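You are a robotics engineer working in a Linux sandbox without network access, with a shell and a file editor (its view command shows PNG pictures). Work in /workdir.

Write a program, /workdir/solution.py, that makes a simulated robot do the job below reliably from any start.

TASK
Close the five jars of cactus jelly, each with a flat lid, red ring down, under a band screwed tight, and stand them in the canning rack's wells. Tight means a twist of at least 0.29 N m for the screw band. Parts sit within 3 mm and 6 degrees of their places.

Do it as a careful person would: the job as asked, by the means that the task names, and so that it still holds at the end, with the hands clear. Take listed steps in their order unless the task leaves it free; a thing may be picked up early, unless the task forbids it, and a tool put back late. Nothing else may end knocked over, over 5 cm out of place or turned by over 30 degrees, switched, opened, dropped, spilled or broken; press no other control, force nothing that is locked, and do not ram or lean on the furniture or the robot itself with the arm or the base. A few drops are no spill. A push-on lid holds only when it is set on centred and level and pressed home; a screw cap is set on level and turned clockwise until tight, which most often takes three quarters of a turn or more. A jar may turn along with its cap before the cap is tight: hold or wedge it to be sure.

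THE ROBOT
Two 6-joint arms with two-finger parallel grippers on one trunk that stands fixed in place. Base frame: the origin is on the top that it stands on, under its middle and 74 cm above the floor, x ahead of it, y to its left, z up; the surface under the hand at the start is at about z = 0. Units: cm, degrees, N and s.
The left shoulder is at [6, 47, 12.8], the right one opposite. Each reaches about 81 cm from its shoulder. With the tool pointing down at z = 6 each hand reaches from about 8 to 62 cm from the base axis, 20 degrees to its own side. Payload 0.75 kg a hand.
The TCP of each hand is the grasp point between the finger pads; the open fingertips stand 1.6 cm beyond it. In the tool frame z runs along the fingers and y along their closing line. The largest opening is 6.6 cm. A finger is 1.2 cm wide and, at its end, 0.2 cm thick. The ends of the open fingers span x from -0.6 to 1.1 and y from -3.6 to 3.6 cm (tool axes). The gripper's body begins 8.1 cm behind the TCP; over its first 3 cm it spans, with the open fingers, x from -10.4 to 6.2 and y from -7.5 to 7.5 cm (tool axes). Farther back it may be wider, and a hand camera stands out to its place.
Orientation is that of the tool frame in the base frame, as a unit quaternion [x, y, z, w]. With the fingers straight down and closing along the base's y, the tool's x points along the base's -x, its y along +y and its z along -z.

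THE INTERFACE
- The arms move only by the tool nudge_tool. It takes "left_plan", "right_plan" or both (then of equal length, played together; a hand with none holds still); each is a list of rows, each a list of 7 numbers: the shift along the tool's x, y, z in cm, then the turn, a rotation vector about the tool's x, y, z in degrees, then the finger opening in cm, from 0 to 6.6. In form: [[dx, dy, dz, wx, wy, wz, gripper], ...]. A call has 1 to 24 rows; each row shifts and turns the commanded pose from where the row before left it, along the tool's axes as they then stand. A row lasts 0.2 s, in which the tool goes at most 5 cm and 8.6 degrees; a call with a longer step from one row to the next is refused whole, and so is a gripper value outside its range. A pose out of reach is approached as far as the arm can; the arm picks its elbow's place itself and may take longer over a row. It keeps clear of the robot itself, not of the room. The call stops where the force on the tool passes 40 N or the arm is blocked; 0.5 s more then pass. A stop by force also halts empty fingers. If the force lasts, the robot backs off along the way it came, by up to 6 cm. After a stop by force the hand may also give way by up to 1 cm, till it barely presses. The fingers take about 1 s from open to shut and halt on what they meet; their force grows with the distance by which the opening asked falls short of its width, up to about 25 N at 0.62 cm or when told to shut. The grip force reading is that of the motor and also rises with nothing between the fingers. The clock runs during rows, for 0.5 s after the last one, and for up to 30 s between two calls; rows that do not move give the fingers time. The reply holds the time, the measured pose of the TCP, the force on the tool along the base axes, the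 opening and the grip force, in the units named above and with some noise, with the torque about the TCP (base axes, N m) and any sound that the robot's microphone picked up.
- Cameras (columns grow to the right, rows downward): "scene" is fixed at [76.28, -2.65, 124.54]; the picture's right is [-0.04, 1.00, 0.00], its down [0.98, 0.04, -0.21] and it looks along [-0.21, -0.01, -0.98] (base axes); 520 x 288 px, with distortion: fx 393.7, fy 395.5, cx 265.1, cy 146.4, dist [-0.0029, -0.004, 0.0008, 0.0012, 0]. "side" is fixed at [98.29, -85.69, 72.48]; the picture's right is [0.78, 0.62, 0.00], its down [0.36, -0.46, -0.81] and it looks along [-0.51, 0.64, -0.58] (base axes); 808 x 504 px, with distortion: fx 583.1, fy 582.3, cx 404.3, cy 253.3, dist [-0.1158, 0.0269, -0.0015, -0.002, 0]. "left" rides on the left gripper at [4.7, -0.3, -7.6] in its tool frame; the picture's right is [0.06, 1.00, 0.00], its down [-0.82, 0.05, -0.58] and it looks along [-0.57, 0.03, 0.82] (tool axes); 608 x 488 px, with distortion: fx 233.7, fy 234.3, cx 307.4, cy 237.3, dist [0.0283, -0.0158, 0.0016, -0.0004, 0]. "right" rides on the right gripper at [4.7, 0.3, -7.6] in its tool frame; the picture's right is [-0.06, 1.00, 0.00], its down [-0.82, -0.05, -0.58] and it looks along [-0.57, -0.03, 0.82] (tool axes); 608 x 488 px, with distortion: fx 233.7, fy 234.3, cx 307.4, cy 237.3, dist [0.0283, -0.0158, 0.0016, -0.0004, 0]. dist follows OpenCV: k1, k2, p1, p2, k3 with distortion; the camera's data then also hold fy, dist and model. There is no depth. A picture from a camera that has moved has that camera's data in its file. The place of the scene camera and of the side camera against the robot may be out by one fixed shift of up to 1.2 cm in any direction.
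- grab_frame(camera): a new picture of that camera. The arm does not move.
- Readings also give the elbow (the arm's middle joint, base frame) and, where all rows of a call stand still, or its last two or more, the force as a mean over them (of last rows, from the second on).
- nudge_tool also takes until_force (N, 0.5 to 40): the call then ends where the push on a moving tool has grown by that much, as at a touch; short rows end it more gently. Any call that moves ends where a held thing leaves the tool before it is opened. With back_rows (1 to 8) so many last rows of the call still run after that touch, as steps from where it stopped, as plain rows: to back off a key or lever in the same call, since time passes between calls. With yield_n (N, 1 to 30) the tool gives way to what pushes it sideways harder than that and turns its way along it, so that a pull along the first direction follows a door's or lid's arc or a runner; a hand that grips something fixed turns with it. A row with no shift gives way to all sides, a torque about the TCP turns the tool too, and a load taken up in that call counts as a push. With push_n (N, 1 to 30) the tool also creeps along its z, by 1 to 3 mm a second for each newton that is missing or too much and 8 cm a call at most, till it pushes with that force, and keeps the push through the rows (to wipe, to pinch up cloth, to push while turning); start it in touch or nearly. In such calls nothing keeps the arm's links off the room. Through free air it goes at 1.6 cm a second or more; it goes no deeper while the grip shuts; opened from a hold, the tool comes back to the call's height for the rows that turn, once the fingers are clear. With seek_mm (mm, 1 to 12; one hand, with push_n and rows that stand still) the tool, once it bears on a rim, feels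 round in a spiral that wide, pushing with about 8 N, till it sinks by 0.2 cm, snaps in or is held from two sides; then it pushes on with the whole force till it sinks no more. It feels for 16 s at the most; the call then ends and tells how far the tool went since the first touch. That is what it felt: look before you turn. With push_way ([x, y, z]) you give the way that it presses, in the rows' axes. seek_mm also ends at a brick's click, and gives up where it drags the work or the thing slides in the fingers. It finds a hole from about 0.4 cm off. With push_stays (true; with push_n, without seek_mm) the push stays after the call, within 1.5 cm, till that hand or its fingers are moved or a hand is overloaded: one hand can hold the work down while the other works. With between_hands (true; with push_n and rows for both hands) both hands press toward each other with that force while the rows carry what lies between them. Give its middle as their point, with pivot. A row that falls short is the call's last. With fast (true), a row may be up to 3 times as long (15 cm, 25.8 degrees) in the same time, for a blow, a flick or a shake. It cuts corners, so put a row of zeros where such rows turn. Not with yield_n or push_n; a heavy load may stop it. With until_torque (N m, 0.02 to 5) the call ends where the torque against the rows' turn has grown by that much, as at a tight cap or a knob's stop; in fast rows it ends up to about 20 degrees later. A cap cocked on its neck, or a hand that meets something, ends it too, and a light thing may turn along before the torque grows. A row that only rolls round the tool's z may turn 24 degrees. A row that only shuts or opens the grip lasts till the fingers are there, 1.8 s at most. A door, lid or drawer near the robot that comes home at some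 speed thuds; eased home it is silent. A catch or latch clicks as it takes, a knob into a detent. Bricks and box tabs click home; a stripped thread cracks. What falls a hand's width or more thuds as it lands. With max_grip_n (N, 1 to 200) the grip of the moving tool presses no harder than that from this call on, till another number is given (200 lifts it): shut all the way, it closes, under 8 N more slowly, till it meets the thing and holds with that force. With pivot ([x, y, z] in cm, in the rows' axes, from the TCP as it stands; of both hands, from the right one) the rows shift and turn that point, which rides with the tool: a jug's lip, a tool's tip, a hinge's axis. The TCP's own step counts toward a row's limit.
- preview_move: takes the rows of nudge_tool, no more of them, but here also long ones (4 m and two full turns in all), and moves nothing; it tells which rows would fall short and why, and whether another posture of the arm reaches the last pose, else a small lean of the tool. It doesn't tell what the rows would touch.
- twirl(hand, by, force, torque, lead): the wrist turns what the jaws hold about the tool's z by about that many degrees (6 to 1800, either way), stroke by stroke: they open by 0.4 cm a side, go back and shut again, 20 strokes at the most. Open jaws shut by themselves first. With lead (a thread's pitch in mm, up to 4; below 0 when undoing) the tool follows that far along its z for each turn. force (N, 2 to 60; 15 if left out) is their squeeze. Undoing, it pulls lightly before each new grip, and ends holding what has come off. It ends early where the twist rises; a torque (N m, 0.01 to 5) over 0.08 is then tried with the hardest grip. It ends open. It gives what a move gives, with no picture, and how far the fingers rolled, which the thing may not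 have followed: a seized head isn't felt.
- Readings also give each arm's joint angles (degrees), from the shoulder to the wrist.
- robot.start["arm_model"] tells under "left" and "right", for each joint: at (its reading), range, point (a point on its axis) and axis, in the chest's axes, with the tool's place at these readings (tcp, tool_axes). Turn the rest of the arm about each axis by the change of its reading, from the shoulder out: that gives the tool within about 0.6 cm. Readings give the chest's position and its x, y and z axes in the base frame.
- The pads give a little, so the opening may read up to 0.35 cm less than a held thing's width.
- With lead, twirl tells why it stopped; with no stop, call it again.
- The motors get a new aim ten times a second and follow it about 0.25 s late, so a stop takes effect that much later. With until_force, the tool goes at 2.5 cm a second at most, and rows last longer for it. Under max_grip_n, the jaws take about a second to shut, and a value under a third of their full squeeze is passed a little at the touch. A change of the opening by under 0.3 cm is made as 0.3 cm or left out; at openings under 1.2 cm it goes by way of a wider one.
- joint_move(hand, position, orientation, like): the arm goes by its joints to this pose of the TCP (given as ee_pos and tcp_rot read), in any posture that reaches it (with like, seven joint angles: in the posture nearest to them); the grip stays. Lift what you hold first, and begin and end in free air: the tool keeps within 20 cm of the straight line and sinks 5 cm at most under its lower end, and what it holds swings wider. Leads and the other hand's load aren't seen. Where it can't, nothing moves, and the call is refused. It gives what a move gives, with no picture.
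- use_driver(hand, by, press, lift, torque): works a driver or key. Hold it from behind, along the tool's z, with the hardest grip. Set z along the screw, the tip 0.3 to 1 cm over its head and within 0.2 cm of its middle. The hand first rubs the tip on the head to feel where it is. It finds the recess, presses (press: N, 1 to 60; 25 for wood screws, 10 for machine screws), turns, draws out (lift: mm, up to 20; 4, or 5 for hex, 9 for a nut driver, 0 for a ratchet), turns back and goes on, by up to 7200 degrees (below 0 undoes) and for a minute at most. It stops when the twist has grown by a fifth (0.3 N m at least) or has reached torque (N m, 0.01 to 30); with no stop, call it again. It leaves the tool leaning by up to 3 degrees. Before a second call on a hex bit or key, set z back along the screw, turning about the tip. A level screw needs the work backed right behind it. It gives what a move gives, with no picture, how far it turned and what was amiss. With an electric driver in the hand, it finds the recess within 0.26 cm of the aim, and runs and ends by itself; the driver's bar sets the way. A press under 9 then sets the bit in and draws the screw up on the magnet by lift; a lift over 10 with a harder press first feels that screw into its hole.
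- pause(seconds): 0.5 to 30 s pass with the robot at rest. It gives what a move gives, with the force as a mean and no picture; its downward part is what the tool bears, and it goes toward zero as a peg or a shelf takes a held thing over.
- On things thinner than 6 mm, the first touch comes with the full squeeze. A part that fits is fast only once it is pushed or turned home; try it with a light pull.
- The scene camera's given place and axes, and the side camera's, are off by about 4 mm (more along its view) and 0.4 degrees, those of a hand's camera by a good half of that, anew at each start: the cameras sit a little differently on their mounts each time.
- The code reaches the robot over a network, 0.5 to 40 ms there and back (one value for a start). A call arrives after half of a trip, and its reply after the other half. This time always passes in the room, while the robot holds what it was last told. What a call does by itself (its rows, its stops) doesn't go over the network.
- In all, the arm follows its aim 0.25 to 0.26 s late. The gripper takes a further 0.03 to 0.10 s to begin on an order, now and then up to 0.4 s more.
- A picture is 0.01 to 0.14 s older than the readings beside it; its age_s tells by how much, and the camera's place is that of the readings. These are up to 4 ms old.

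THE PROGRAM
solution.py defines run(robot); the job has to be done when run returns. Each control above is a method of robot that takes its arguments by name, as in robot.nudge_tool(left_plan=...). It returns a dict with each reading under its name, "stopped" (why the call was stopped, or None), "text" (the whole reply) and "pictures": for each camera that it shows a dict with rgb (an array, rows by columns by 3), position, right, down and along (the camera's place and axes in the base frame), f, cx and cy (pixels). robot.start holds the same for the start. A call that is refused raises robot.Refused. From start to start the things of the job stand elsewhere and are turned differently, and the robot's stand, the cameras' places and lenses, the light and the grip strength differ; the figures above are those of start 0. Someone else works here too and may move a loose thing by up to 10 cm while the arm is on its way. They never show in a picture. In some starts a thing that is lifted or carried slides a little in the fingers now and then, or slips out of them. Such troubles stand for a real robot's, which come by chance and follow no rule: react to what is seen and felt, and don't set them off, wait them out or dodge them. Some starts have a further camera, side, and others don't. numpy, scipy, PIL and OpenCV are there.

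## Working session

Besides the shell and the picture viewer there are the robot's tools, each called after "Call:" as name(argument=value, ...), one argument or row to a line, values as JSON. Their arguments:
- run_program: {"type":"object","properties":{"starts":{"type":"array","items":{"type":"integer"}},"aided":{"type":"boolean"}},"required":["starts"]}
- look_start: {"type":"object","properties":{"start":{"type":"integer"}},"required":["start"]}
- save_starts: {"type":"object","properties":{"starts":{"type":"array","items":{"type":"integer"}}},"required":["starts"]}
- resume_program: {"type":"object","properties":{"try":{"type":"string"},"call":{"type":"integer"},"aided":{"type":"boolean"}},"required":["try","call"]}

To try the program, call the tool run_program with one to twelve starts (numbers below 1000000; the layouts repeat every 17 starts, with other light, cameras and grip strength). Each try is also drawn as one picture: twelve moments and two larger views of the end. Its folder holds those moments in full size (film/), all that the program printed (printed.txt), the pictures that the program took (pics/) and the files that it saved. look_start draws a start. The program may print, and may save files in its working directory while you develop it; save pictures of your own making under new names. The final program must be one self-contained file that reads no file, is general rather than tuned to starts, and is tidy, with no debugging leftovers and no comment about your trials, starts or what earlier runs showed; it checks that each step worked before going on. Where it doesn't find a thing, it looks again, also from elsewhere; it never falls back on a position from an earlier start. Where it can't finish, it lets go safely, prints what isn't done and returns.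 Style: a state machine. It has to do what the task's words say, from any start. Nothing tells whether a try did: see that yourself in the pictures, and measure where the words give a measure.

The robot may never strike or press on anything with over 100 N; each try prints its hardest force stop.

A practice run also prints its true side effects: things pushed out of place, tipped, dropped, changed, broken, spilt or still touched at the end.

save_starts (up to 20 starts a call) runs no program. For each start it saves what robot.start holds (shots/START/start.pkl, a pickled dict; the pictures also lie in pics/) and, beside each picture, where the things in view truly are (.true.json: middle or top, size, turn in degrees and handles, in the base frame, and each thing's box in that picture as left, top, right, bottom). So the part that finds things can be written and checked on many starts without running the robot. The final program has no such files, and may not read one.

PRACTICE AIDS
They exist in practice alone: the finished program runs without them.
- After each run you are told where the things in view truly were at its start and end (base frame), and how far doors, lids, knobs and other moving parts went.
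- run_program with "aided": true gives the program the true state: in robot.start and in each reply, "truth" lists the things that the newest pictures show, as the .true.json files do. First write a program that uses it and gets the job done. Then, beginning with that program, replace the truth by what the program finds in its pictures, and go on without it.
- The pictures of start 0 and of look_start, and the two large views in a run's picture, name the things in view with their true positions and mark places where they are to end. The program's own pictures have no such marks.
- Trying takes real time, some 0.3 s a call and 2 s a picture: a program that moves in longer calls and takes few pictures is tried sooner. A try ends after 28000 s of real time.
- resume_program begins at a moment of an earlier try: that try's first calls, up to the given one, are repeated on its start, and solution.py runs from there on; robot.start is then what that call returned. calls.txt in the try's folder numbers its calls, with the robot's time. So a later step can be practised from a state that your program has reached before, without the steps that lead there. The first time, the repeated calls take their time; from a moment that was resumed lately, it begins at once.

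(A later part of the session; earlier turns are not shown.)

```bash
cd /workdir && wc -l src/*.py && cat src/a_base.py src/b_vision.py
```

```text
   91 src/a_base.py
  340 src/b_vision.py
  414 src/c_arm.py
   52 src/d_find.py
  160 src/e_room.py
  793 src/f_job.py
   58 src/z_dev.py
 1908 total
import itertools
from contextlib import suppress
from functools import cache, partial

import cv2
import numpy as np
from scipy.optimize import least_squares
from scipy.spatial.transform import Rotation

RADIAN = np.pi / 180
UP = np.array([0.0, 0.0, 1.0])
EX, EY = np.array([1.0, 0.0, 0.0]), np.array([0.0, 1.0, 0.0])


# ---------------------------------------------------------------- geometry

def unit(v):
    return v / np.maximum(np.linalg.norm(v, axis=-1, keepdims=True), 1e-9)


def size(v):
    return float(np.linalg.norm(v))


def cross(a, b):
    return a[..., [1, 2, 0]] * b[..., [2, 0, 1]] - a[..., [2, 0, 1]] * b[..., [1, 2, 0]]


def turn(axis, degrees):
    x, y, z = axis
    skew = np.array([[0, -z, y], [z, 0, -x], [-y, x, 0]], float)
    a = np.radians(degrees)
    return np.eye(3) + np.sin(a) * skew + (1 - np.cos(a)) * skew @ skew


def to_matrix(vector):
    return turn(unit(np.asarray(vector, float)), size(vector))


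def to_vector(matrix):
    return Rotation.from_matrix(matrix).as_rotvec(degrees=True)


def angle_between(a, b):
    return float(np.degrees(np.arctan2(size(cross(a, b)), np.dot(a, b))))


def swing(a, b):
    """The shortest rotation that takes direction a to direction b."""
    return turn(unit(cross(a, b)), angle_between(a, b))


def heading(degrees):
    return turn(UP, degrees)[:, 0]


def bearing(v):
    return float(np.degrees(np.arctan2(v[1], v[0])))


def wrap(degrees):
    return (degrees + 180.0) % 360.0 - 180.0


def at_height(p, z):
    return np.array([p[0], p[1], z], float)


def apart(a, b):
    """Distance seen from above."""
    return size(np.asarray(a)[:2] - np.asarray(b)[:2])


def attitude(yaw, pitch=0.0, roll=0.0):
    """Tool axes: fingers down, swung toward the heading yaw by pitch, rolled about themselves."""
    return turn(UP, yaw) @ turn(EY, 180.0 - pitch) @ turn(UP, roll)


def spokes(normal, count):
    a = unit(cross(normal, EY if abs(normal[1]) < 0.9 else EX))
    t = np.linspace(0, 2 * np.pi, count, endpoint=False)[:, None]
    return np.cos(t) * a + np.sin(t) * cross(normal, a)


def box(xs, ys, zs, step=2.5):
    """Points that fill a box."""
    return np.array(list(itertools.product(*(np.linspace(a, b, int(np.ceil(abs(b - a) / step)) + 1) for a, b in (xs, ys, zs)))))


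class Trouble(Exception):
    """A step did not work as it should."""

# ---------------------------------------------------------------- pictures

GREY, RED, GOLD = range(3)
ALL, NEAR, FAR, WALL = 0, 1, -1, 2

# Radius and height of each kind of part.
BULK = {"lid": (3.36, 0.3), "band": (3.7, 1.65), "jar": (3.4, 9.6), "closed jar": (3.7, 10.02), "rack": (12.3, 3.85)}

# The edges of each part, from the middle of its top: radius, height, rounding (of a wall: its length),
# the side of the part that shows it, channel, sign of the outward step.
EDGES = {
    "lid": [(3.36, -0.03, 0.0, ALL, GREY, 0), (2.86, 0.0, 0.0, ALL, GREY, 0), (2.57, -0.08, 0.0, ALL, GREY, 0),
            (1.22, -0.08, 0.0, ALL, GREY, 0), (0.97, -0.06, 0.0, ALL, GREY, 0)],
    "band": [(2.81, 0.0, 0.0, ALL, GREY, 0), (2.80, -0.05, 0.0, NEAR, GOLD, 1),
             (3.29, -0.17, 0.30, FAR, GOLD, -1), (3.53, -1.42, 0.10, NEAR, GOLD, -1)],
    "jar": [(2.82, 0.0, 0.0, NEAR, RED, -1), (2.83, -0.70, 0.0, FAR, RED, -1),
            (3.20, -0.54, 0.0, NEAR, GREY, 0), (3.20, 0.0, 0.0, FAR, GREY, 0)],
    "closed jar": [(3.55, -1.65, 0.0, NEAR, GOLD, 0), (3.29, -0.30, 0.30, NEAR, GOLD, 0),
                   (3.55, -0.4, 1.0, WALL, GOLD, -1), (3.39, -4.0, 5.0, WALL, GREY, 0), (3.1, -4.0, 5.0, WALL, RED, -1)],
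    "well": [(3.75, 0.0, 0.18, ALL, GREY, 0), (3.75, 0.0, -0.18, ALL, GREY, 0)],
}

# A finger in the tool frame, y counted outward from its pad.
TIP_Z, TIP_FRONT, TIP_BACK, TIP_THICK = 1.56, -0.09, 0.88, 0.21
FRONT_EDGE, BACK_EDGE = np.array([-1.09, 0.30, -3.0]), np.array([0.30, 0.64, -1.5])


class Shot:
    """A picture and the pose of its camera."""

    def __init__(self, picture):
        self.image = np.asarray(picture["rgb"], np.float32)
        self.origin = np.array(picture["position"], float)
        u, _, v = np.linalg.svd(np.array([picture["right"], picture["down"], picture["along"]], float))
        self.axes = u @ v
        self.focal = np.array([picture["f"], picture.get("fy", picture["f"])], float)
        self.middle = np.array([picture["cx"], picture["cy"]], float)
        self.dist = np.array(picture.get("dist", [0.0] * 5), float)
        self.clear = np.zeros(self.image.shape[:2], np.uint8)
        self.clear[3:-3, 3:-3] = 1
        self.slope_cache = {}

    def move(self, shift, rotation):
        self.origin = rotation @ self.origin + shift
        self.axes = self.axes @ rotation.T

    def project(self, points):
        q = (np.asarray(points, float) - self.origin) @ self.axes.T
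        depth = np.maximum(q[..., 2], 0.05)
        x, y = q[..., 0] / depth, q[..., 1] / depth
        r = np.minimum(x * x + y * y, 3.0)
        k1, k2, p1, p2, k3 = self.dist
        gain = 1 + r * (k1 + r * (k2 + r * k3))
        bent = [x * gain + 2 * p1 * x * y + p2 * (r + 2 * x * x), y * gain + p1 * (r + 2 * y * y) + 2 * p2 * x * y]
        return np.stack(bent, -1) * self.focal + self.middle

    def ray(self, pixels):
        lens = np.array([[self.focal[0], 0, self.middle[0]], [0, self.focal[1], self.middle[1]], [0, 0, 1]])
        q = cv2.undistortPoints(np.asarray(pixels, float).reshape(-1, 1, 2), lens, self.dist).reshape(-1, 2)
        return unit(np.c_[q, np.ones(len(q))] @ self.axes)

    def depth(self, point):
        return float((point - self.origin) @ self.axes[2])

    @staticmethod
    def pick(layer, pixels, mode=cv2.INTER_LINEAR):
        grid = np.asarray(pixels, np.float32)
        grid = grid if grid.ndim == 3 else grid.reshape(-1, 1, 2)
        return cv2.remap(layer, grid, None, mode).reshape(np.shape(pixels)[:-1] + layer.shape[2:])

    def shows(self, pixels):
        return self.pick(self.clear, pixels, cv2.INTER_NEAREST) > 0

    def colours(self, points):
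        pixels = self.project(points)
        return self.pick(self.image, pixels)[self.shows(pixels)]

    def slopes(self, channel, blur):
        """The channel's gradient, along columns and along rows."""
        if (channel, blur) not in self.slope_cache:
            image = cv2.GaussianBlur(self.image, (0, 0), blur)
            r, g, b = np.moveaxis(image, 2, 0)
            if channel == GREY:
                layer = np.dstack([90 * np.log((r + g + b) / 3 + 50), 260 * (r - b) / (r + b + 60)])
            elif channel == RED:
                layer = 150 * (r - g) / (r + g + 30)
            else:
                layer = 200 * ((r + g) / 2 - b) / ((r + g) / 2 + b + 40)
            gain = max(1.0, blur) / 8
            self.slope_cache[channel, blur] = [cv2.Sobel(layer, -1, i, 1 - i) * gain for i in (1, 0)]
        return self.slope_cache[channel, blur]

    def edge_strength(self, pixels, outward, channel, sign, blur):
        """How sharply the channel steps across an edge at these pixels (points by samples)."""
        gx, gy = (self.pick(layer, pixels) for layer in self.slopes(channel, blur))
        nx, ny = outward[:, None, 0].astype(np.float32), outward[:, None, 1].astype(np.float32)
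        if channel == GREY:
            nx, ny = nx[..., None], ny[..., None]
        across, along = gx * nx + gy * ny, gx * ny - gy * nx
        if channel == GREY:
            return np.linalg.norm(across, axis=-1) - 0.7 * np.linalg.norm(along, axis=-1)
        return (sign * across if sign else np.abs(across)) - 0.7 * np.abs(along)

    def hide(self, points, margin=0):
        """Marks the outline of these points as not to be read."""
        hull = cv2.convexHull(np.clip(self.project(points), -4000, 4000).astype(np.int32))
        cv2.fillConvexPoly(self.clear, hull, 0)
        if margin:
            cv2.polylines(self.clear, [hull], True, 0, 2 * margin)

    def hide_fingers(self, position, axes, opening):
        front, back = np.array([TIP_FRONT, 0, TIP_Z]), np.array([TIP_BACK, 0, TIP_Z])
        outer = back + [0, TIP_THICK, 0]
        blade = [front, back, outer, front + 2.4 * FRONT_EDGE, outer + 3.2 * BACK_EDGE, [-2.0, 3.0, -5.6]]
        root = list(itertools.product((-2.0, 2.35), (0.75, 4.4), (-3.3, -6.5)))
        for part, side in itertools.product((blade, root), (1, -1)):
            self.hide(position + ((np.array(part) + [0, opening / 2, 0]) * [1, side, 1]) @ axes.T, 4)
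        palm = np.array(list(itertools.product((-8.0, -1.5), (-6.0, 6.0), (-6.3, -7.5))))
        self.hide(position + palm @ axes.T)


def best_along(strength, steps):
    """For each row of samples, where its peak lies, and how high it is."""
    rows = np.arange(len(strength))
    i = np.clip(strength.argmax(1), 1, len(steps) - 2)
    before, peak, after = strength[rows, i - 1], strength[rows, i], strength[rows, i + 1]
    bend = np.minimum(before - 2 * peak + after, -1e-6)
    where = steps[i] + np.clip(0.5 * (before - after) / bend, -1, 1) * (steps[1] - steps[0])
    return where, np.where((peak >= before) & (peak >= after), peak, 0.0)


def finger_edges(opening):
    """Points on the fingers' outline as the hand camera sees it, and the way it runs there."""
    front, back = np.array([TIP_FRONT, opening / 2, TIP_Z]), np.array([TIP_BACK, opening / 2, TIP_Z])
    long, short = np.linspace(0.12, 1, 10)[:, None], np.linspace(0.2, 0.8, 6)[:, None]
    points = np.vstack([back + [0, TIP_THICK, 0] + long * BACK_EDGE, back + short * (front - back),
                        front + long * FRONT_EDGE])
    ways = np.vstack([0 * long + BACK_EDGE, 0 * short + back - front, 0 * long - FRONT_EDGE])
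    return np.vstack([points, points * [1, -1, 1]]), np.vstack([ways, ways * [-1, 1, -1]])


def camera_error(shot, opening, guess):
    """How far a hand camera truly sits from its given place, told by the fingers. The shot is in tool axes."""
    points, ways = finger_edges(opening)
    light = cv2.GaussianBlur(np.log(shot.image.mean(2) + 30), (0, 0), 0.7)
    shift = np.array(guess, float)
    for span in (14, 9, 5, 3, 2):
        pixels = shot.project(points - shift)
        along = unit(shot.project(points - shift + 0.01 * ways) - pixels)
        outward = np.c_[along[:, 1], -along[:, 0]]
        steps = np.arange(-span, span + 0.1, 0.5)
        line = pixels[:, None] + steps[:, None] * outward[:, None]
        rise = shot.pick(light, line + 0.5 * outward[:, None]) - shot.pick(light, line - 0.5 * outward[:, None])
        where, height = best_along(np.sign(rise.sum()) * rise, steps)
        found, good = pixels + where[:, None] * outward, height > 0.05

        def misfit(x):
            return np.r_[np.sum((shot.project(points - x) - found) * outward, 1)[good], x]

        shift = least_squares(misfit, shift, loss="cauchy", f_scale=span / 4).x
    return shift, float(np.sum(np.abs(misfit(shift)[:-3]) < 0.8) / len(points))


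class Part:
    """A round part: the middle of its top, its axis, and how well it fitted the picture that it was seen in."""

    def __init__(self, kind, centre, normal=UP, quality=0.0, shown=0.0):
        self.kind, self.centre, self.normal = kind, np.array(centre, float), np.array(normal, float)
        self.quality, self.shown = quality, shown

    @property
    def lean(self):
        return angle_between(self.normal, UP)

    @property
    def foot(self):
        return self.centre - BULK[self.kind][1] * self.normal

    def moved(self, shift, rotation):
        return Part(self.kind, rotation @ self.centre + shift, rotation @ self.normal, self.quality, self.shown)

    def outline(self):
        radius, height = BULK[self.kind]
        levels = np.linspace(self.centre, self.foot, int(height / 3) + 2)
        return (levels[:, None] + radius * spokes(self.normal, 16)).reshape(-1, 3)

    def distance(self, points):
        radius, height = BULK[self.kind]
        along = (points - self.centre) @ self.normal
        out = np.linalg.norm(points - self.centre - along[:, None] * self.normal, axis=1) - radius
        return beyond(np.c_[out, np.abs(along + height / 2) - height / 2])


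def beyond(excess):
    """The distance from a solid, given how far points lie beyond each pair of its faces."""
    return np.linalg.norm(np.maximum(excess, 0), axis=1) + np.minimum(excess.max(1), 0)


def edge_points(shot, edge, centre, normal, count):
    radius, height, rounding, side = edge[:4]
    if side == WALL:
        toward = cross(cross(normal, shot.origin - centre), normal)
        angle = np.degrees(np.arccos(min(radius / size(toward), 1)))
        out = np.repeat([turn(normal, sign * angle) @ unit(toward) for sign in (1, -1)], int(count * rounding / 20) + 3, 0)
        heights = np.tile(np.linspace(height, height - rounding, len(out) // 2), 2)[:, None]
        along = np.sign(cross(out, toward) @ normal)[:, None] * normal
        return centre + heights * normal + radius * out, along, np.full(len(out), angle > 30)
    out = spokes(normal, count)
    along = cross(normal, out)
    points = centre + height * normal + radius * out
    sight = unit(shot.origin - points)
    if rounding:
        points = points + rounding * unit(cross(along, sight)) * np.sign(sight @ normal)[:, None]
    facing = np.sum(out * sight, 1)
    return points, along, np.ones(count, bool) if side == ALL else side * facing > 0


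def edge_pixels(shot, edge, centre, normal, count):
    points, along, facing = edge_points(shot, edge, centre, normal, count)
    pixels = shot.project(points)
    way = unit(shot.project(points + 0.01 * along) - pixels)
    outward = np.c_[way[:, 1], -way[:, 0]]
    return points, pixels, outward * np.sign(np.sum(outward * (pixels - pixels.mean(0)))), facing


def slide_search(shot, edges, centre, normal, reach, deep):
    """Slides the part's edges over the picture, by up to reach cm across and deep cm in depth."""
    depth = shot.depth(centre)
    span = max(2.0, reach * shot.focal[0] / depth)
    step = max(1.0, span / 14)
    blur = 0.8 if step < 1.3 else 1.4 if step < 2.4 else 2.2
    grid = np.arange(-span, span + 0.01, step)
    shifts = np.array([s for s in itertools.product(grid, grid) if np.hypot(*s) <= span + 0.01], np.float32)
    growth = max(edge[0] for edge in edges) * shot.focal[0] / depth * deep / depth
    pivot, best = shot.project(centre), (-1.0, None, None)
    drawn = [edge_pixels(shot, edge, centre, normal, int(14 * edge[0]) + 4) for edge in edges]
    for scale in 1 + np.linspace(-1, 1, 2 * int(np.ceil(growth / step)) + 1) * deep / depth:
        total, count, whole = 0.0, 0.0, 0
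        for edge, (_, pixels, outward, facing) in zip(edges, drawn):
            if facing.any():
                at = (pivot + (pixels[facing] - pivot) * scale).astype(np.float32)[:, None] + shifts
                strength = np.maximum(shot.edge_strength(at, outward[facing], *edge[4:], blur), 0)
                shown = shot.shows(at)
                total = total + np.sum(shown * strength / (strength + 4), 0)
                count, whole = count + shown.sum(0), whole + facing.sum()
        score = total / (count + 0.25 * whole + 1e-6)
        if score.max() > best[0]:
            best = (score.max(), shifts[score.argmax()], scale)
    ray = shot.ray(pivot + best[1])[0]
    return shot.origin + ray * depth / best[2] / (ray @ shot.axes[2])


def find_edges(shot, edges, centre, normal, span):
    """Points of the part's edges in view: place, outward way in the picture, the real edge's offset, its strength."""
    steps, found, whole = np.arange(-span - 0.5, span + 0.6, 0.5), [], 0
    for edge in edges:
        points, pixels, outward, facing = edge_pixels(shot, edge, centre, normal, int(26 * edge[0]) + 4)
        strength = shot.edge_strength(pixels[:, None] + steps[:, None] * outward[:, None], outward, *edge[4:], 0.8)
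        found.append(np.column_stack([points, outward, *best_along(strength, steps)])[facing & shot.shows(pixels)])
        whole += facing.sum()
    shot.edge_ids = np.concatenate([[i] * len(f) for i, f in enumerate(found)])  # DEV
    found = np.vstack(found)
    return found[:, :3], found[:, 3:5], found[:, 5], found[:, 6], len(found) / whole


def locate(shot, kind, centre, normal=UP, reach=1.0, deep=0.5, lean=3.0):
    """Fits a part near a guess; reach, deep (cm) and lean (degrees) tell how far off the guess may be."""
    edges, centre, normal = EDGES[kind], np.array(centre, float), unit(np.array(normal, float))
    if shot.depth(centre) < 4:
        return Part(kind, centre, normal)
    guess, sight, tips, slack = centre, unit(centre - shot.origin), spokes(normal, 4)[:2], max(deep, 0.05)
    while reach > 0.12:
        centre = slide_search(shot, edges, centre, normal, reach, deep)
        reach, deep = reach / 4, deep / 2
    prior = np.vstack([np.r_[0.4 * sight / slack, 0, 0], np.eye(5)[3:] * 1.5 / lean, np.eye(5)[:3] * 0.3])
    for span in (2.5, 2.5, 2.0, 1.5, 1.5):
        points, outward, offset, strength, shown = find_edges(shot, edges, centre, normal, span)
        if np.sum(strength > 1.2) < 15:
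            return Part(kind, centre, normal, 0.0, shown)
        pixels = shot.project(points)
        moves = np.sum((shot.project(points + 0.01 * np.eye(3)[:, None]) - pixels) * outward, 2).T / 0.01
        arms = (points - centre) * RADIAN
        rows = np.c_[moves, (arms @ normal)[:, None] * (moves @ tips.T) - (arms @ tips.T) * (moves @ normal)[:, None]]
        drift = np.r_[prior[:3] @ np.r_[guess - centre, -(tips @ normal) / RADIAN], 0, 0, 0]
        sure, x = np.where(strength > 1.2, np.abs(strength) / (np.abs(strength) + 3), 0), np.zeros(5)
        for scale in np.array([4, 2, 1, 1, 1]) * span / 4:
            weighted = rows.T * sure / (1 + ((rows @ x - offset) / scale) ** 2)
            x = np.linalg.solve(weighted @ rows + prior.T @ prior, weighted @ offset + prior.T @ drift)
        centre, normal = centre + x[:3], unit(normal + RADIAN * x[3:] @ tips)
    return Part(kind, centre, normal, np.mean((sure > 0) & (np.abs(rows @ x - offset) < 0.7)), shown)


def draw(shot, kind, seen, canvas, zoom=1, corner=(0, 0), colour=(0, 255, 0)):  # DEV
    for edge in EDGES[kind]:  # DEV
        _, pixels, _, facing = edge_pixels(shot, edge, seen.centre, seen.normal, 40)  # DEV
        for p in ((pixels - corner + 0.5) * zoom - 0.5)[facing & shot.shows(pixels)]:  # DEV
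            cv2.circle(canvas, (int(p[0] * 16), int(p[1] * 16)), 12, colour, -1, 8, 4)  # DEV


def ground_plan(shot, height, reach, scale=5):
    """The picture laid out on a level plane round the camera's foot: the plane's points and their pixels."""
    steps = np.arange(-reach, reach, 1 / scale)
    x, y = np.meshgrid(steps + shot.origin[0], steps + shot.origin[1], indexing="ij")
    points = np.dstack([x, y, np.full_like(x, height)])
    pixels = shot.project(points)
    pixels[unit(points - shot.origin) @ shot.axes[2] < 0.52] = -10
    return points, pixels


def round_things(shot, height, reach, most=14):
    """Where rings about as wide as a jar's mouth show, if they lie at this height."""
    points, pixels = ground_plan(shot, height, reach)
    shown = cv2.erode(shot.shows(pixels).astype(np.float32), np.ones((3, 3)))
    r, g, b = np.moveaxis(cv2.GaussianBlur(shot.pick(shot.image, pixels), (0, 0), 0.7), 2, 0)
    tensor = 0
    for layer in (90 * np.log((r + g + b) / 3 + 50), 260 * (r - b) / (r + b + 60), 150 * (r - g) / (r + g + 30)):
        tensor = tensor + (cv2.Sobel(layer, -1, 1, 0) + 1j * cv2.Sobel(layer, -1, 0, 1)) ** 2 / 64
    tensor = shown * tensor / (np.abs(tensor) + 9)
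    steps = np.arange(-22, 23) / 5
    offset = steps + 1j * steps[:, None]
    ring = np.exp(-((np.abs(offset) - 3.1) / 0.6) ** 2).astype(np.float32)
    radial = (ring * np.exp(2j * np.angle(offset))).astype(np.complex64)
    score = sum(cv2.filter2D(np.ascontiguousarray(part(tensor), np.float32), -1, part(radial).copy()) for part in (np.real, np.imag))
    score = score / (0.7 * cv2.filter2D(shown, -1, ring) + 0.3 * ring.sum())
    peaks = (score == cv2.dilate(score, np.ones((21, 21)))) & (score > 0.2)
    order = np.argsort(-score[peaks])[:most]
    return points[peaks][order], score[peaks][order]


def colour_shares(shot, centre, normal, radii):
    """The shares of red, gold and grey on circles round a point."""
    colours = shot.colours(centre + np.multiply.outer(radii, spokes(normal, 36)).reshape(-1, 3))
    if len(colours) < 10:
        return 0.0, 0.0, 0.0
    r, g, b = colours.T + 4
    red = (g < 0.55 * r) & (b > 0.75 * g)
    gold = (b < 0.56 * g) & (g > 0.6 * r)
    grey = np.minimum(b, g) > 0.72 * r
    return red.mean(), gold.mean(), grey.mean()
```

```bash
cd /workdir && cat src/c_arm.py
```

```text
# ---------------------------------------------------------------- the arms

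OPEN, LID_OPENING = 6.6, 6.28
JOINTS = [0, 1, 3, 4, 5, 6]
BACKLASH = np.array([0.25, 0.2, 0.56, 0.1, 0.16, 0.33])
SOFTNESS = np.array([0.23, 0.23, 0.25, 0.0, 0.0, 0.0])  # degrees per N m
# How far off the readings may be: joint zeros (degrees), the arm's foot, the tool's place (cm) and its turn.
ERROR_SPREAD = np.array([0.01, 1.0, 1.0, 3.0, 3.0, 3.0, 0.01, 0.01, 0.5, 0.3, 0.3, 0.3, 0.4, 0.4, 0.4])


# The hand's bulk in the tool frame: rail, mount, camera and wrist, and one finger counted from its pad.
PALM = np.vstack([box((-2.5, 2.5), (-7.5, 7.5), (-8.1, -11.1)), box((-10.4, -6.0), (-2.2, 2.2), (-8.0, -12.0)),
                  box((3.2, 6.2), (-1.8, 1.8), (-7.6, -11.0)), box((-2.5, 2.5), (-2.5, 2.5), (-11.1, -22.5))])
FINGER = np.vstack([box((-2.0, 2.35), (0.75, 4.3), (-3.3, -6.5)), box((-1.1, 1.5), (0.3, 1.5), (-1.0, -1.4)),
                    box((TIP_FRONT, TIP_BACK), (0.0, TIP_THICK), (TIP_Z - 0.1, TIP_Z))])
# The links' undersides, from their joints: toward the next joint, along the joint's axis, and up.
UPPER_ARM = np.vstack([box((12.0, 30.0), (-2.2, 2.2), (-1.4, -1.4), 1.2), box((28.3, 28.3), (-4.7, 4.7), (-7.6, -1.4), 1.2)]) @ turn(EY, 11.3)
FOREARM = np.vstack([box((0.0, 6.0), (-5.1, 5.1), (-1.7, -1.7), 1.5), box((7.5, 30.0), (-2.4, 2.4), (-2.2, -2.2), 1.6)])
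CORNER, PAD = np.array([TIP_FRONT, 0.0, TIP_Z]), np.array([0.4, 0.0, TIP_Z])
BERTH = 2.0  # the room that the arms like to keep round them


class Link:
    """The robot and its newest readings."""

    def __init__(self, robot):
        self.robot, self.reading = robot, robot.start
        self.count = 0  # DEV
        self.truth = robot.start.get("truth")  # DEV

    def call(self, name, **arguments):
        self.count += 1  # DEV
        try:
            reply = getattr(self.robot, name)(**arguments)
        except self.robot.Refused as refusal:
            raise Trouble(f"the robot refused a call ({refusal})") from refusal
        if "left_ee_pos" in reply:
            self.reading = reply
        self.truth = reply.get("truth") or self.truth  # DEV
        return reply


class Linkage:
    """An arm's kinematics, and the errors of its readings as far as its camera has shown them."""

    def __init__(self, start, hand):
        model, chest, origin = start["arm_model"][hand], np.array(start["chest axes"]).T, start["chest position"]
        self.zero, self.limits = np.array(model["at"])[JOINTS], np.array(model["range"])[JOINTS]
        self.points = np.array(model["point"])[JOINTS] @ chest.T + origin
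        self.axes = unit(np.array(model["axis"])[JOINTS] @ chest.T)
        u, _, v = np.linalg.svd(chest @ np.array(model["tool_axes"]).T)
        self.tool = chest @ model["tcp"] + origin, u @ v
        self.error = np.zeros(len(ERROR_SPREAD))
        self.sightings = []

    def chain(self, q):
        """The tool's pose as it is read at these angles, and each joint's place and axis."""
        rotation, shift, points, axes = np.eye(3), np.zeros(3), [], []
        for point, axis, angle in zip(self.points, self.axes, q - self.zero):
            points.append(rotation @ point + shift)
            axes.append(rotation @ axis)
            joint = turn(axis, angle)
            rotation, shift = rotation @ joint, shift + rotation @ (point - joint @ point)
        return rotation @ self.tool[0] + shift, rotation @ self.tool[1], np.array(points), np.array(axes)

    def true_chain(self, q):
        p, r, points, axes = self.chain(q + self.error[:6])
        foot, shift, twist = self.error[6:].reshape(3, 3)
        return p + foot + r @ shift, r @ to_matrix(twist), points + foot, axes

    @staticmethod
    def jacobian(point, points, axes):
        return np.vstack([cross(axes, point - points).T * RADIAN, axes.T])

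    def angles(self, reading, hand):
        """The joint angles, refined by the finer readings of the tool and the elbow."""
        rough = np.array(reading[hand + "_joint angles"])[JOINTS]
        p, r, points, axes = self.chain(rough)
        elbow = self.jacobian(points[2], points, axes)[:3] * [1, 1, 0, 0, 0, 0]
        seen = Rotation.from_quat(reading[hand + "_tcp_rot"]).as_matrix()
        misfit = np.r_[reading[hand + "_ee_pos"] - p, to_vector(seen @ r.T), reading[hand + "_elbow"] - points[2]]
        weight = 1 / np.repeat([0.01, 0.04, 0.015, 0.04, 0.04], 3)
        rows = np.vstack([self.jacobian(p, points, axes), elbow, np.eye(6)]) * weight[:, None]
        return rough + np.linalg.lstsq(rows, np.r_[misfit, np.zeros(6)] * weight, rcond=None)[0]

    def solve(self, p, r, q, point=np.zeros(3)):
        """Angles near q for a true pose, and the miss. With a straight wrist it may turn round the tool's point."""
        q, goal = np.array(q, float), p + r @ point
        weight = np.array([50, 50, 50, 5, 5, 0.5])
        for _ in range(40):
            at, axes_now, points, axes = self.true_chain(q)
            at = at + axes_now @ point
            misfit = np.r_[goal - at, to_vector(r @ axes_now.T)]
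            calm = np.eye(6)[3] * max(np.cos(q[4] * RADIAN), 0) ** 16 / 6
            rows = np.vstack([self.jacobian(at, points, axes) * weight[:, None], calm, 0.02 * np.eye(6)])
            step = np.linalg.lstsq(rows, np.r_[misfit * weight, -calm @ q, np.zeros(6)], rcond=None)[0]
            q = np.clip(q + step / max(1, np.abs(step).max() / 15), *(self.limits + [3, -3]).T)
            if np.abs(step).max() < 0.005:
                break
        return q, size(misfit * [1, 1, 1, 0.1, 0.1, 0.02])

    def calibrate(self):
        """Finds the errors under which all sightings of each part agree, with level tops at their usual heights."""
        heights = dict(sighting[1:3] for sighting in self.sightings)
        keys, count, places = list(heights), len(self.error), {}
        for slack in (10.0, 4.0, 2.0, 2.0, 2.0):
            chains = {q: self.true_chain(np.array(q)) for q in {sighting[0] for sighting in self.sightings}}
            basis, rows, misfits = np.eye(count + 3 * len(keys)), [], []
            for q, key, _, eye, centre, normal in self.sightings:
                p, r, points, axes = chains[q]
                at, up, sight, column = p + r @ centre, r @ normal, r @ (centre - eye), count + 3 * keys.index(key)
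                row, weight = np.zeros((5, len(basis))), np.eye(5) / 0.05
                row[:3, :count] = np.c_[self.jacobian(at, points, axes)[:3], np.eye(3), r, cross(r.T, at - p).T * RADIAN]
                row[3:, :count] = np.c_[cross(axes, up).T, np.zeros((3, 6)), cross(r.T, up).T][:2] * RADIAN
                row[:3, column:column + 3] = -np.eye(3)
                far = max(size(sight), 15)
                weight[:3, :3] = np.vstack([spokes(unit(sight), 4)[:2] / (0.0025 * far), unit(sight) / (0.0007 * far ** 2)])
                rows.append(weight @ row)
                misfits.append(weight @ np.r_[places.setdefault(key, at) - at, -up[:2]])
            rows = np.vstack([*rows, basis[count + 2::3] / 0.1])
            misfits = np.concatenate([*misfits, [(heights[key] - places[key][2]) / 0.1 for key in keys]])
            weighted, prior = rows.T / (1 + (misfits / slack) ** 2), basis[:count] / ERROR_SPREAD[:, None]
            step = np.linalg.solve(weighted @ rows + prior.T @ prior, weighted @ misfits - prior.T @ (self.error / ERROR_SPREAD))
            self.error = self.error + step[:count]
            places = {key: places[key] + shift for key, shift in zip(keys, step[count:].reshape(-1, 3))}
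        self.fitness = np.median(np.abs(misfits[:5 * len(self.sightings)].reshape(-1, 5)), 0)  # DEV
        return places


class Arm:
    """Moves one hand by true poses, making up for the joints' friction, and takes its pictures."""

    def __init__(self, link, hand, room):
        start = link.robot.start
        self.link, self.hand, self.room, self.model = link, hand, room, Linkage(start, hand)
        self.shoulder, self.opening, self.load, self.held = self.model.points[1], OPEN, 0.0, None
        self.known, self.camera_errors, self.astray = (None, None), [], False
        self.restart()
        p, r = self.model.chain(self.q)[:2]
        mounted = Shot(start["pictures"][hand])
        mounted.move(-r.T @ p, r.T)
        self.mount = mounted.origin, mounted.axes

    def read(self, name):
        return np.array(self.link.reading[f"{self.hand}_{name}"])

    @property
    def q(self):
        if self.known[0] is not self.link.reading:
            self.known = self.link.reading, self.model.angles(self.link.reading, self.hand)
        return self.known[1]

    @property
    def pose(self):
        return self.model.true_chain(self.q)[:2]

    @property
    def width(self):
        return float(self.read("gripper_width"))

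    @property
    def carried(self):
        return self.held.moved(*self.pose)

    @property
    def gripping(self):
        return self.width > max(self.opening + 0.08, 0.3)

    def hold(self, part, load=0.0):
        p, r = self.pose
        self.held, self.load = part.moved(-r.T @ p, r.T), load

    def restart(self):
        """After a stop the robot's command is where the tool stands."""
        self.command, self.bias, self.aim = self.model.chain(self.q)[:2], np.zeros(6), self.pose

    def facing(self, p):
        return bearing(np.asarray(p) - self.shoulder)

    def play(self, rows, **options):
        for first in range(0, len(rows), 24):
            plan = [[float(v) for v in row] for row in rows[first:first + 24]]
            reply = self.link.call("nudge_tool", **{self.hand + "_plan": plan}, **options)
            self.astray = self.astray or any("out of reach" in name for name in reply)
            if any("out of reach" in name for name in reply): print("  !", self.link.count, [v for k, v in reply.items() if "reach" in k])  # DEV
            if reply["stopped"]: print("  ! stop", self.link.count, [l for l in reply["text"].split("\n") if l.startswith(self.hand + "_") and l[len(self.hand) + 1] in "ecg" or ":" not in l[:22]], len(plan))  # DEV
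            if reply["stopped"]:
                self.restart()
                raise Trouble(reply["stopped"].split(";")[0])

    def send(self, commands):
        """Commands one set of joint angles after the other."""
        rows = []
        for command in commands:
            (p0, r0), (p, r) = self.command, self.model.chain(command)[:2]
            spin = to_vector(r0.T @ r)
            n = int(max(1, np.ceil(size(p - p0) / 4.9), np.ceil(size(spin) / 8.5)))
            rows += [[*((r0 @ to_matrix(spin * i / n)).T @ (p - p0) / n), *(spin / n), self.opening] for i in range(n)]
            self.command = p, r
        self.play(rows)

    def lead(self, q, way, push=0.0):
        """How far the joints' command has to be ahead for them to move this way and push down with this force."""
        p, r, points, axes = self.model.chain(q)
        levers = [self.model.jacobian(at, points, axes)[2] / RADIAN / 100 for at in (p, points[2], points[4], p - 10 * r[:, 2])]
        torque = levers[0] * (self.load - push)
        burden = np.eye(6)[1] * (sum(levers[1:]) + 0.12 * torque)
        sag = 1.25 * burden + 0.9 * np.eye(6)[1] + SOFTNESS * torque * [1, 0.35, 1, 1, 1, 1]
        return self.bias + sag + way * (BACKLASH + 0.5 * np.abs(burden))

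    def track(self, path, learn=True):
        """Follows joint angles; each joint is led by its backlash, in the way that it is moving."""
        path = np.vstack([self.q, path])
        ways = np.clip(np.diff(path, axis=0) * (len(path) - 1) / 0.06, -1, 1)
        commands = [q + self.lead(q, way) for q, way in zip(path, np.vstack([ways[0], ways]))]
        self.send(commands[int(len(ways) == 1):])
        if learn:
            miss = path[-1] - self.q
            self.bias = np.clip(self.bias + (abs(ways[-1]) > 0.9) * np.where(abs(miss) > 0.25, 0.8, 0.5) * miss, -2.5, 2.5)

    def put(self, point, at, r=None, step=2.0, spin_step=6.0, exact=None, learn=True):
        """Takes a point of the tool straight to a place, and to within exact cm if that is given."""
        q, (p0, r0), r = self.q, self.pose, self.aim[1] if r is None else r
        spin, first, path = to_vector(r0.T @ r), p0 + r0 @ point, []
        n = int(max(1, np.ceil(size(at - first) / step), np.ceil(size(spin) / spin_step)))
        for share in np.arange(1, n + 1) / n:
            axes = r0 @ to_matrix(spin * share)
            q, miss = self.model.solve(first + share * (at - first) - axes @ point, axes, q, point)
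            if miss > (0.4 if share == 1 else 2.0):
                raise Trouble(f"the {self.hand} hand does not reach {at.round()}")
            path.append(q)
        self.track(path, learn)
        self.aim = at - r @ point, r
        if exact:
            self.settle(point, exact)

    def shift(self, by, **options):
        self.put(PAD, self.aim[0] + self.aim[1] @ PAD + by, **options)

    def settle(self, point, exact):
        """Trims the pose with as few joints as will do, since each joint that moves lands a little off."""
        weight, before = 1 / np.repeat([0.03, 0.4], 3), np.inf
        for _ in range(5):
            p, r, points, axes = self.model.true_chain(self.q)
            goal_p, goal_r = self.model.true_chain(self.model.solve(*self.aim, self.q, point)[0])[:2]
            misfit = np.r_[goal_p + goal_r @ point - p - r @ point, to_vector(goal_r @ r.T)]
            if size(misfit[:3]) < exact and size(misfit[3:]) < 1 or size(misfit[:3]) > max(0.3, 0.85 * before):
                return
            before, choices = size(misfit[:3]), []
            for base, shoulder, elbow, roll in itertools.product((0, 1), repeat=4):
                rows = self.model.jacobian(p + r @ point, points, axes) * weight[:, None] * [base, shoulder, elbow, 1, 1, roll]
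                step = np.linalg.solve(rows.T @ rows + 0.3 * np.eye(6), rows.T @ (misfit * weight))
                cost = size(rows @ step - misfit * weight) ** 2 + size(0.08 * rows) ** 2 + 0.3 * step @ step
                choices.append((cost, step))
            self.track([self.q + min(choices, key=lambda choice: choice[0])[1]])

    def posture(self, point, at, r, near=None):
        """Joint angles, elbow up and not stretched, that put a point of the tool at a place; None if there are none."""
        if near is None:
            base = self.model.zero[0] + self.model.axes[0, 2] * (self.facing(at) - self.facing(self.model.tool[0]))
            near = [base, 10, 80, 0, 90 - angle_between(r[:, 2], -UP), 0]
        q, miss = self.model.solve(at - r @ point, r, near, point)
        return q if miss < 0.25 and q[2] > 27 else None

    def bulk(self, q):
        """Points that fill the arm's links, the hand and what it holds."""
        p, r, points, axes = self.model.true_chain(q)
        finger = FINGER + [0, self.opening / 2, 0]
        tool = np.vstack([PALM, finger, finger * [1, -1, 1], *([self.held.outline()] if self.held else [])])
        links = [points[first] + shape @ np.array([way, axes[1], cross(way, axes[1])]) for first, shape, way in
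                 ((1, UPPER_ARM, unit(points[2] - points[1])), (2, FOREARM, unit(points[4] - points[2])))]
        return np.vstack([p + tool @ r.T, *links])

    def room_at(self, q, spare=()):
        return -np.inf if q is None else self.room.distance(self.bulk(q), spare)

    def raised(self, q, level):
        """The posture lifted, and drawn in as far as it must be, till the hand is above a level."""
        (p, r), rise = self.model.true_chain(q)[:2], level - self.bulk(q)[:-len(UPPER_ARM) - len(FOREARM), 2].min()
        for pull in (0.0, 0.3, 0.6, 1.0) if rise > 0 else ():
            lifted = self.posture(np.zeros(3), p + rise * (UP - pull * heading(self.facing(p))), r, q)
            if lifted is not None:
                return lifted
        return q

    def stages(self, q0, q1, step):
        """Into how many steps of this length the move between two postures falls."""
        (p0, r0), (p1, r1) = self.model.true_chain(q0)[:2], self.model.true_chain(q1)[:2]
        spin = max(size(to_vector(r0.T @ r1)), np.abs(q1 - q0).max())
        return int(np.ceil(max(size(p1 - p0) / step, spin / (1.8 * step))))

    def route(self, start, goal, spare):
        """The lowest way between two postures that has room, as the postures at its corners."""
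        routes = []
        for level in (0.0, 5.0, 9.0, 13.5, 17.0, 22.0, 29.0):
            corners = [start, self.raised(start, level), self.raised(goal, level), goal]
            path = np.vstack([np.linspace(a, b, self.stages(a, b, 2.5) + 1) for a, b in zip(corners, corners[1:])])
            gaps = np.array([self.room_at(q, spare) for q in path])
            steps = 0.4 * np.arange(len(path)) - 0.6
            wanted = np.minimum(BERTH, np.minimum(gaps[0] + steps, gaps[-1] + steps[::-1]))
            routes.append((np.min(gaps - wanted), corners))
            if routes[-1][0] >= 0:
                break
        spare_room, corners = max(routes, key=lambda route: route[0])
        if spare_room < 0: print("  ! tight route", self.hand, round(spare_room, 2))  # DEV
        if spare_room < -BERTH:
            raise Trouble(f"there is no free way for the {self.hand} arm")
        return corners

    def travel(self, point, at, r, spare=(), exact=None):
        """Takes a point of the tool to a place, round what is in the way, starting and stopping gently."""
        goal = self.posture(point, at, r)
        if goal is None:
            raise Trouble(f"the {self.hand} hand does not reach {at.round()}")
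        if self.astray:
            self.astray = False
            self.link.call("joint_move", hand=self.hand, position=self.read("ee_pos").tolist(),
                           orientation=self.read("tcp_rot").tolist(), like=self.read("joint angles").tolist())
            self.restart()
        corners = self.route(self.q, goal, spare)
        for a, b in zip(corners, corners[1:]):
            count = self.stages(a, b, 2.0 if self.load else 3.5)
            stops = np.linspace(a, b, int(np.ceil(count / 19)) + 1)
            for first, last in zip(stops, stops[1:]):
                speeds = np.r_[0.3, 0.7, np.ones(int(np.ceil(count / (len(stops) - 1))) - 1), 0.6, 0.25]
                self.track(first + np.outer(np.cumsum(speeds) / speeds.sum(), last - first))
        self.aim = at - r @ point, r
        if exact:
            self.settle(point, exact)

    def view(self, place, distance, pitch, roll=0.0, yaw=0.0, study_fingers=False):
        """A picture of a place from this distance; the hand leans out farther where it must."""
        point = np.array([4.7 - 0.14 * distance, 0.0, 0.99 * distance - 7.6])
        for more in range(0, 50, 7):
            r = attitude(self.facing(place) + yaw, pitch + more, roll)
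            if self.room_at(self.posture(point, place, r)) > 0.5 * BERTH:
                self.travel(point, place, r)
                shot = self.look(study_fingers)
                if self.held:
                    shot.hide(self.carried.outline(), 4)
                return shot
        raise Trouble(f"the {self.hand} camera gets no view of {place.round()}")

    def park(self):
        """Draws the hand back above the arm's own side of the top."""
        at = at_height(self.shoulder, 24.0) + 30.0 * EX
        if size(self.pose[0] - at) > 5:
            self.travel(PAD, at, attitude(0.0, 15.0))

    def fingers(self, *openings, force=200.0):
        self.opening = openings[-1]
        self.play([[0, 0, 0, 0, 0, 0, opening] for opening in openings], max_grip_n=force)
        return self.width

    def open(self):
        """The gripper leaves out small changes, so from a light grip it opens by way of a narrower aim."""
        for detour, force in (([], 200.0), ([OPEN - 0.5], 4.0), ([OPEN - 0.5], 200.0))[self.opening == LID_OPENING:]:
            if self.opening < OPEN or self.width < OPEN - 0.06 or self.read("finger_force") > 2.5:
                self.fingers(*detour, OPEN, force=force)

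    def let_go(self, opening=OPEN):
        self.held, self.load = None, 0.0
        if opening < OPEN:
            self.fingers(opening)
        else:
            self.open()

    def withdraw(self):
        """Takes the hand away from whatever it was at: straight up with what it holds, else back along the fingers."""
        self.aim = p, r = self.pose
        if not self.held:
            self.let_go(OPEN if self.opening > 3 else 2.6)
        if p[2] < 15 or self.room_at(self.q) < 1:
            self.shift(4 * UP if self.held else -4 * r[:, 2], step=0.8, learn=False)

    def release(self):
        """The last resort: what is held is lowered till it touches, and let go."""
        with suppress(Trouble):
            if self.held:
                down = 2.0 * self.pose[1][2]
                self.play([[*-down, 0, 0, 0, self.opening]] * int(self.pose[0][2] / 2), until_force=15.0)
        with suppress(Trouble):
            self.let_go(OPEN if self.opening > 3 else 2.6)
            self.play([[0, 0, -2.0, 0, 0, 0, self.opening]] * 3)

    def look(self, study_fingers=False):
        """A picture of the hand camera, placed in the true frame."""
        shot = Shot(self.link.call("grab_frame", camera=self.hand)["pictures"][self.hand])
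        r = shot.axes.T @ self.mount[1]
        p, (at, axes_now, points, axes) = shot.origin - r @ self.mount[0], self.model.chain(self.q)
        rows, drift = self.model.jacobian(at, points, axes), np.r_[p - at, to_vector(r @ axes_now.T)]
        shot.q = self.q + np.linalg.solve(rows.T @ rows + 0.01 * np.eye(6), rows.T @ drift)
        shot.origin, shot.axes = self.mount
        if study_fingers:
            self.camera_errors.append(camera_error(shot, self.width, np.zeros(3)))
        best = sorted(self.camera_errors, key=lambda error: -error[1])[:5]
        shot.origin = shot.origin + (np.median([error[0] for error in best], 0) if best else 0)
        shot.hide_fingers(np.zeros(3), np.eye(3), self.width)
        shot.tool = np.zeros(3), np.eye(3)
        self.place(shot)
        keep(self, shot)  # DEV
        return shot

    def place(self, shot):
        """Puts a shot where the newest calibration has it."""
        (p0, r0), (p, r) = shot.tool, self.model.true_chain(shot.q)[:2]
        shot.move(p - r @ r0.T @ p0, r @ r0.T)
        shot.tool = p, r

    def note(self, shot, key, height, seen):
        p, r = shot.tool
        self.model.sightings.append((tuple(shot.q), key, height, (shot.origin - p) @ r, (seen.centre - p) @ r, seen.normal @ r))
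```

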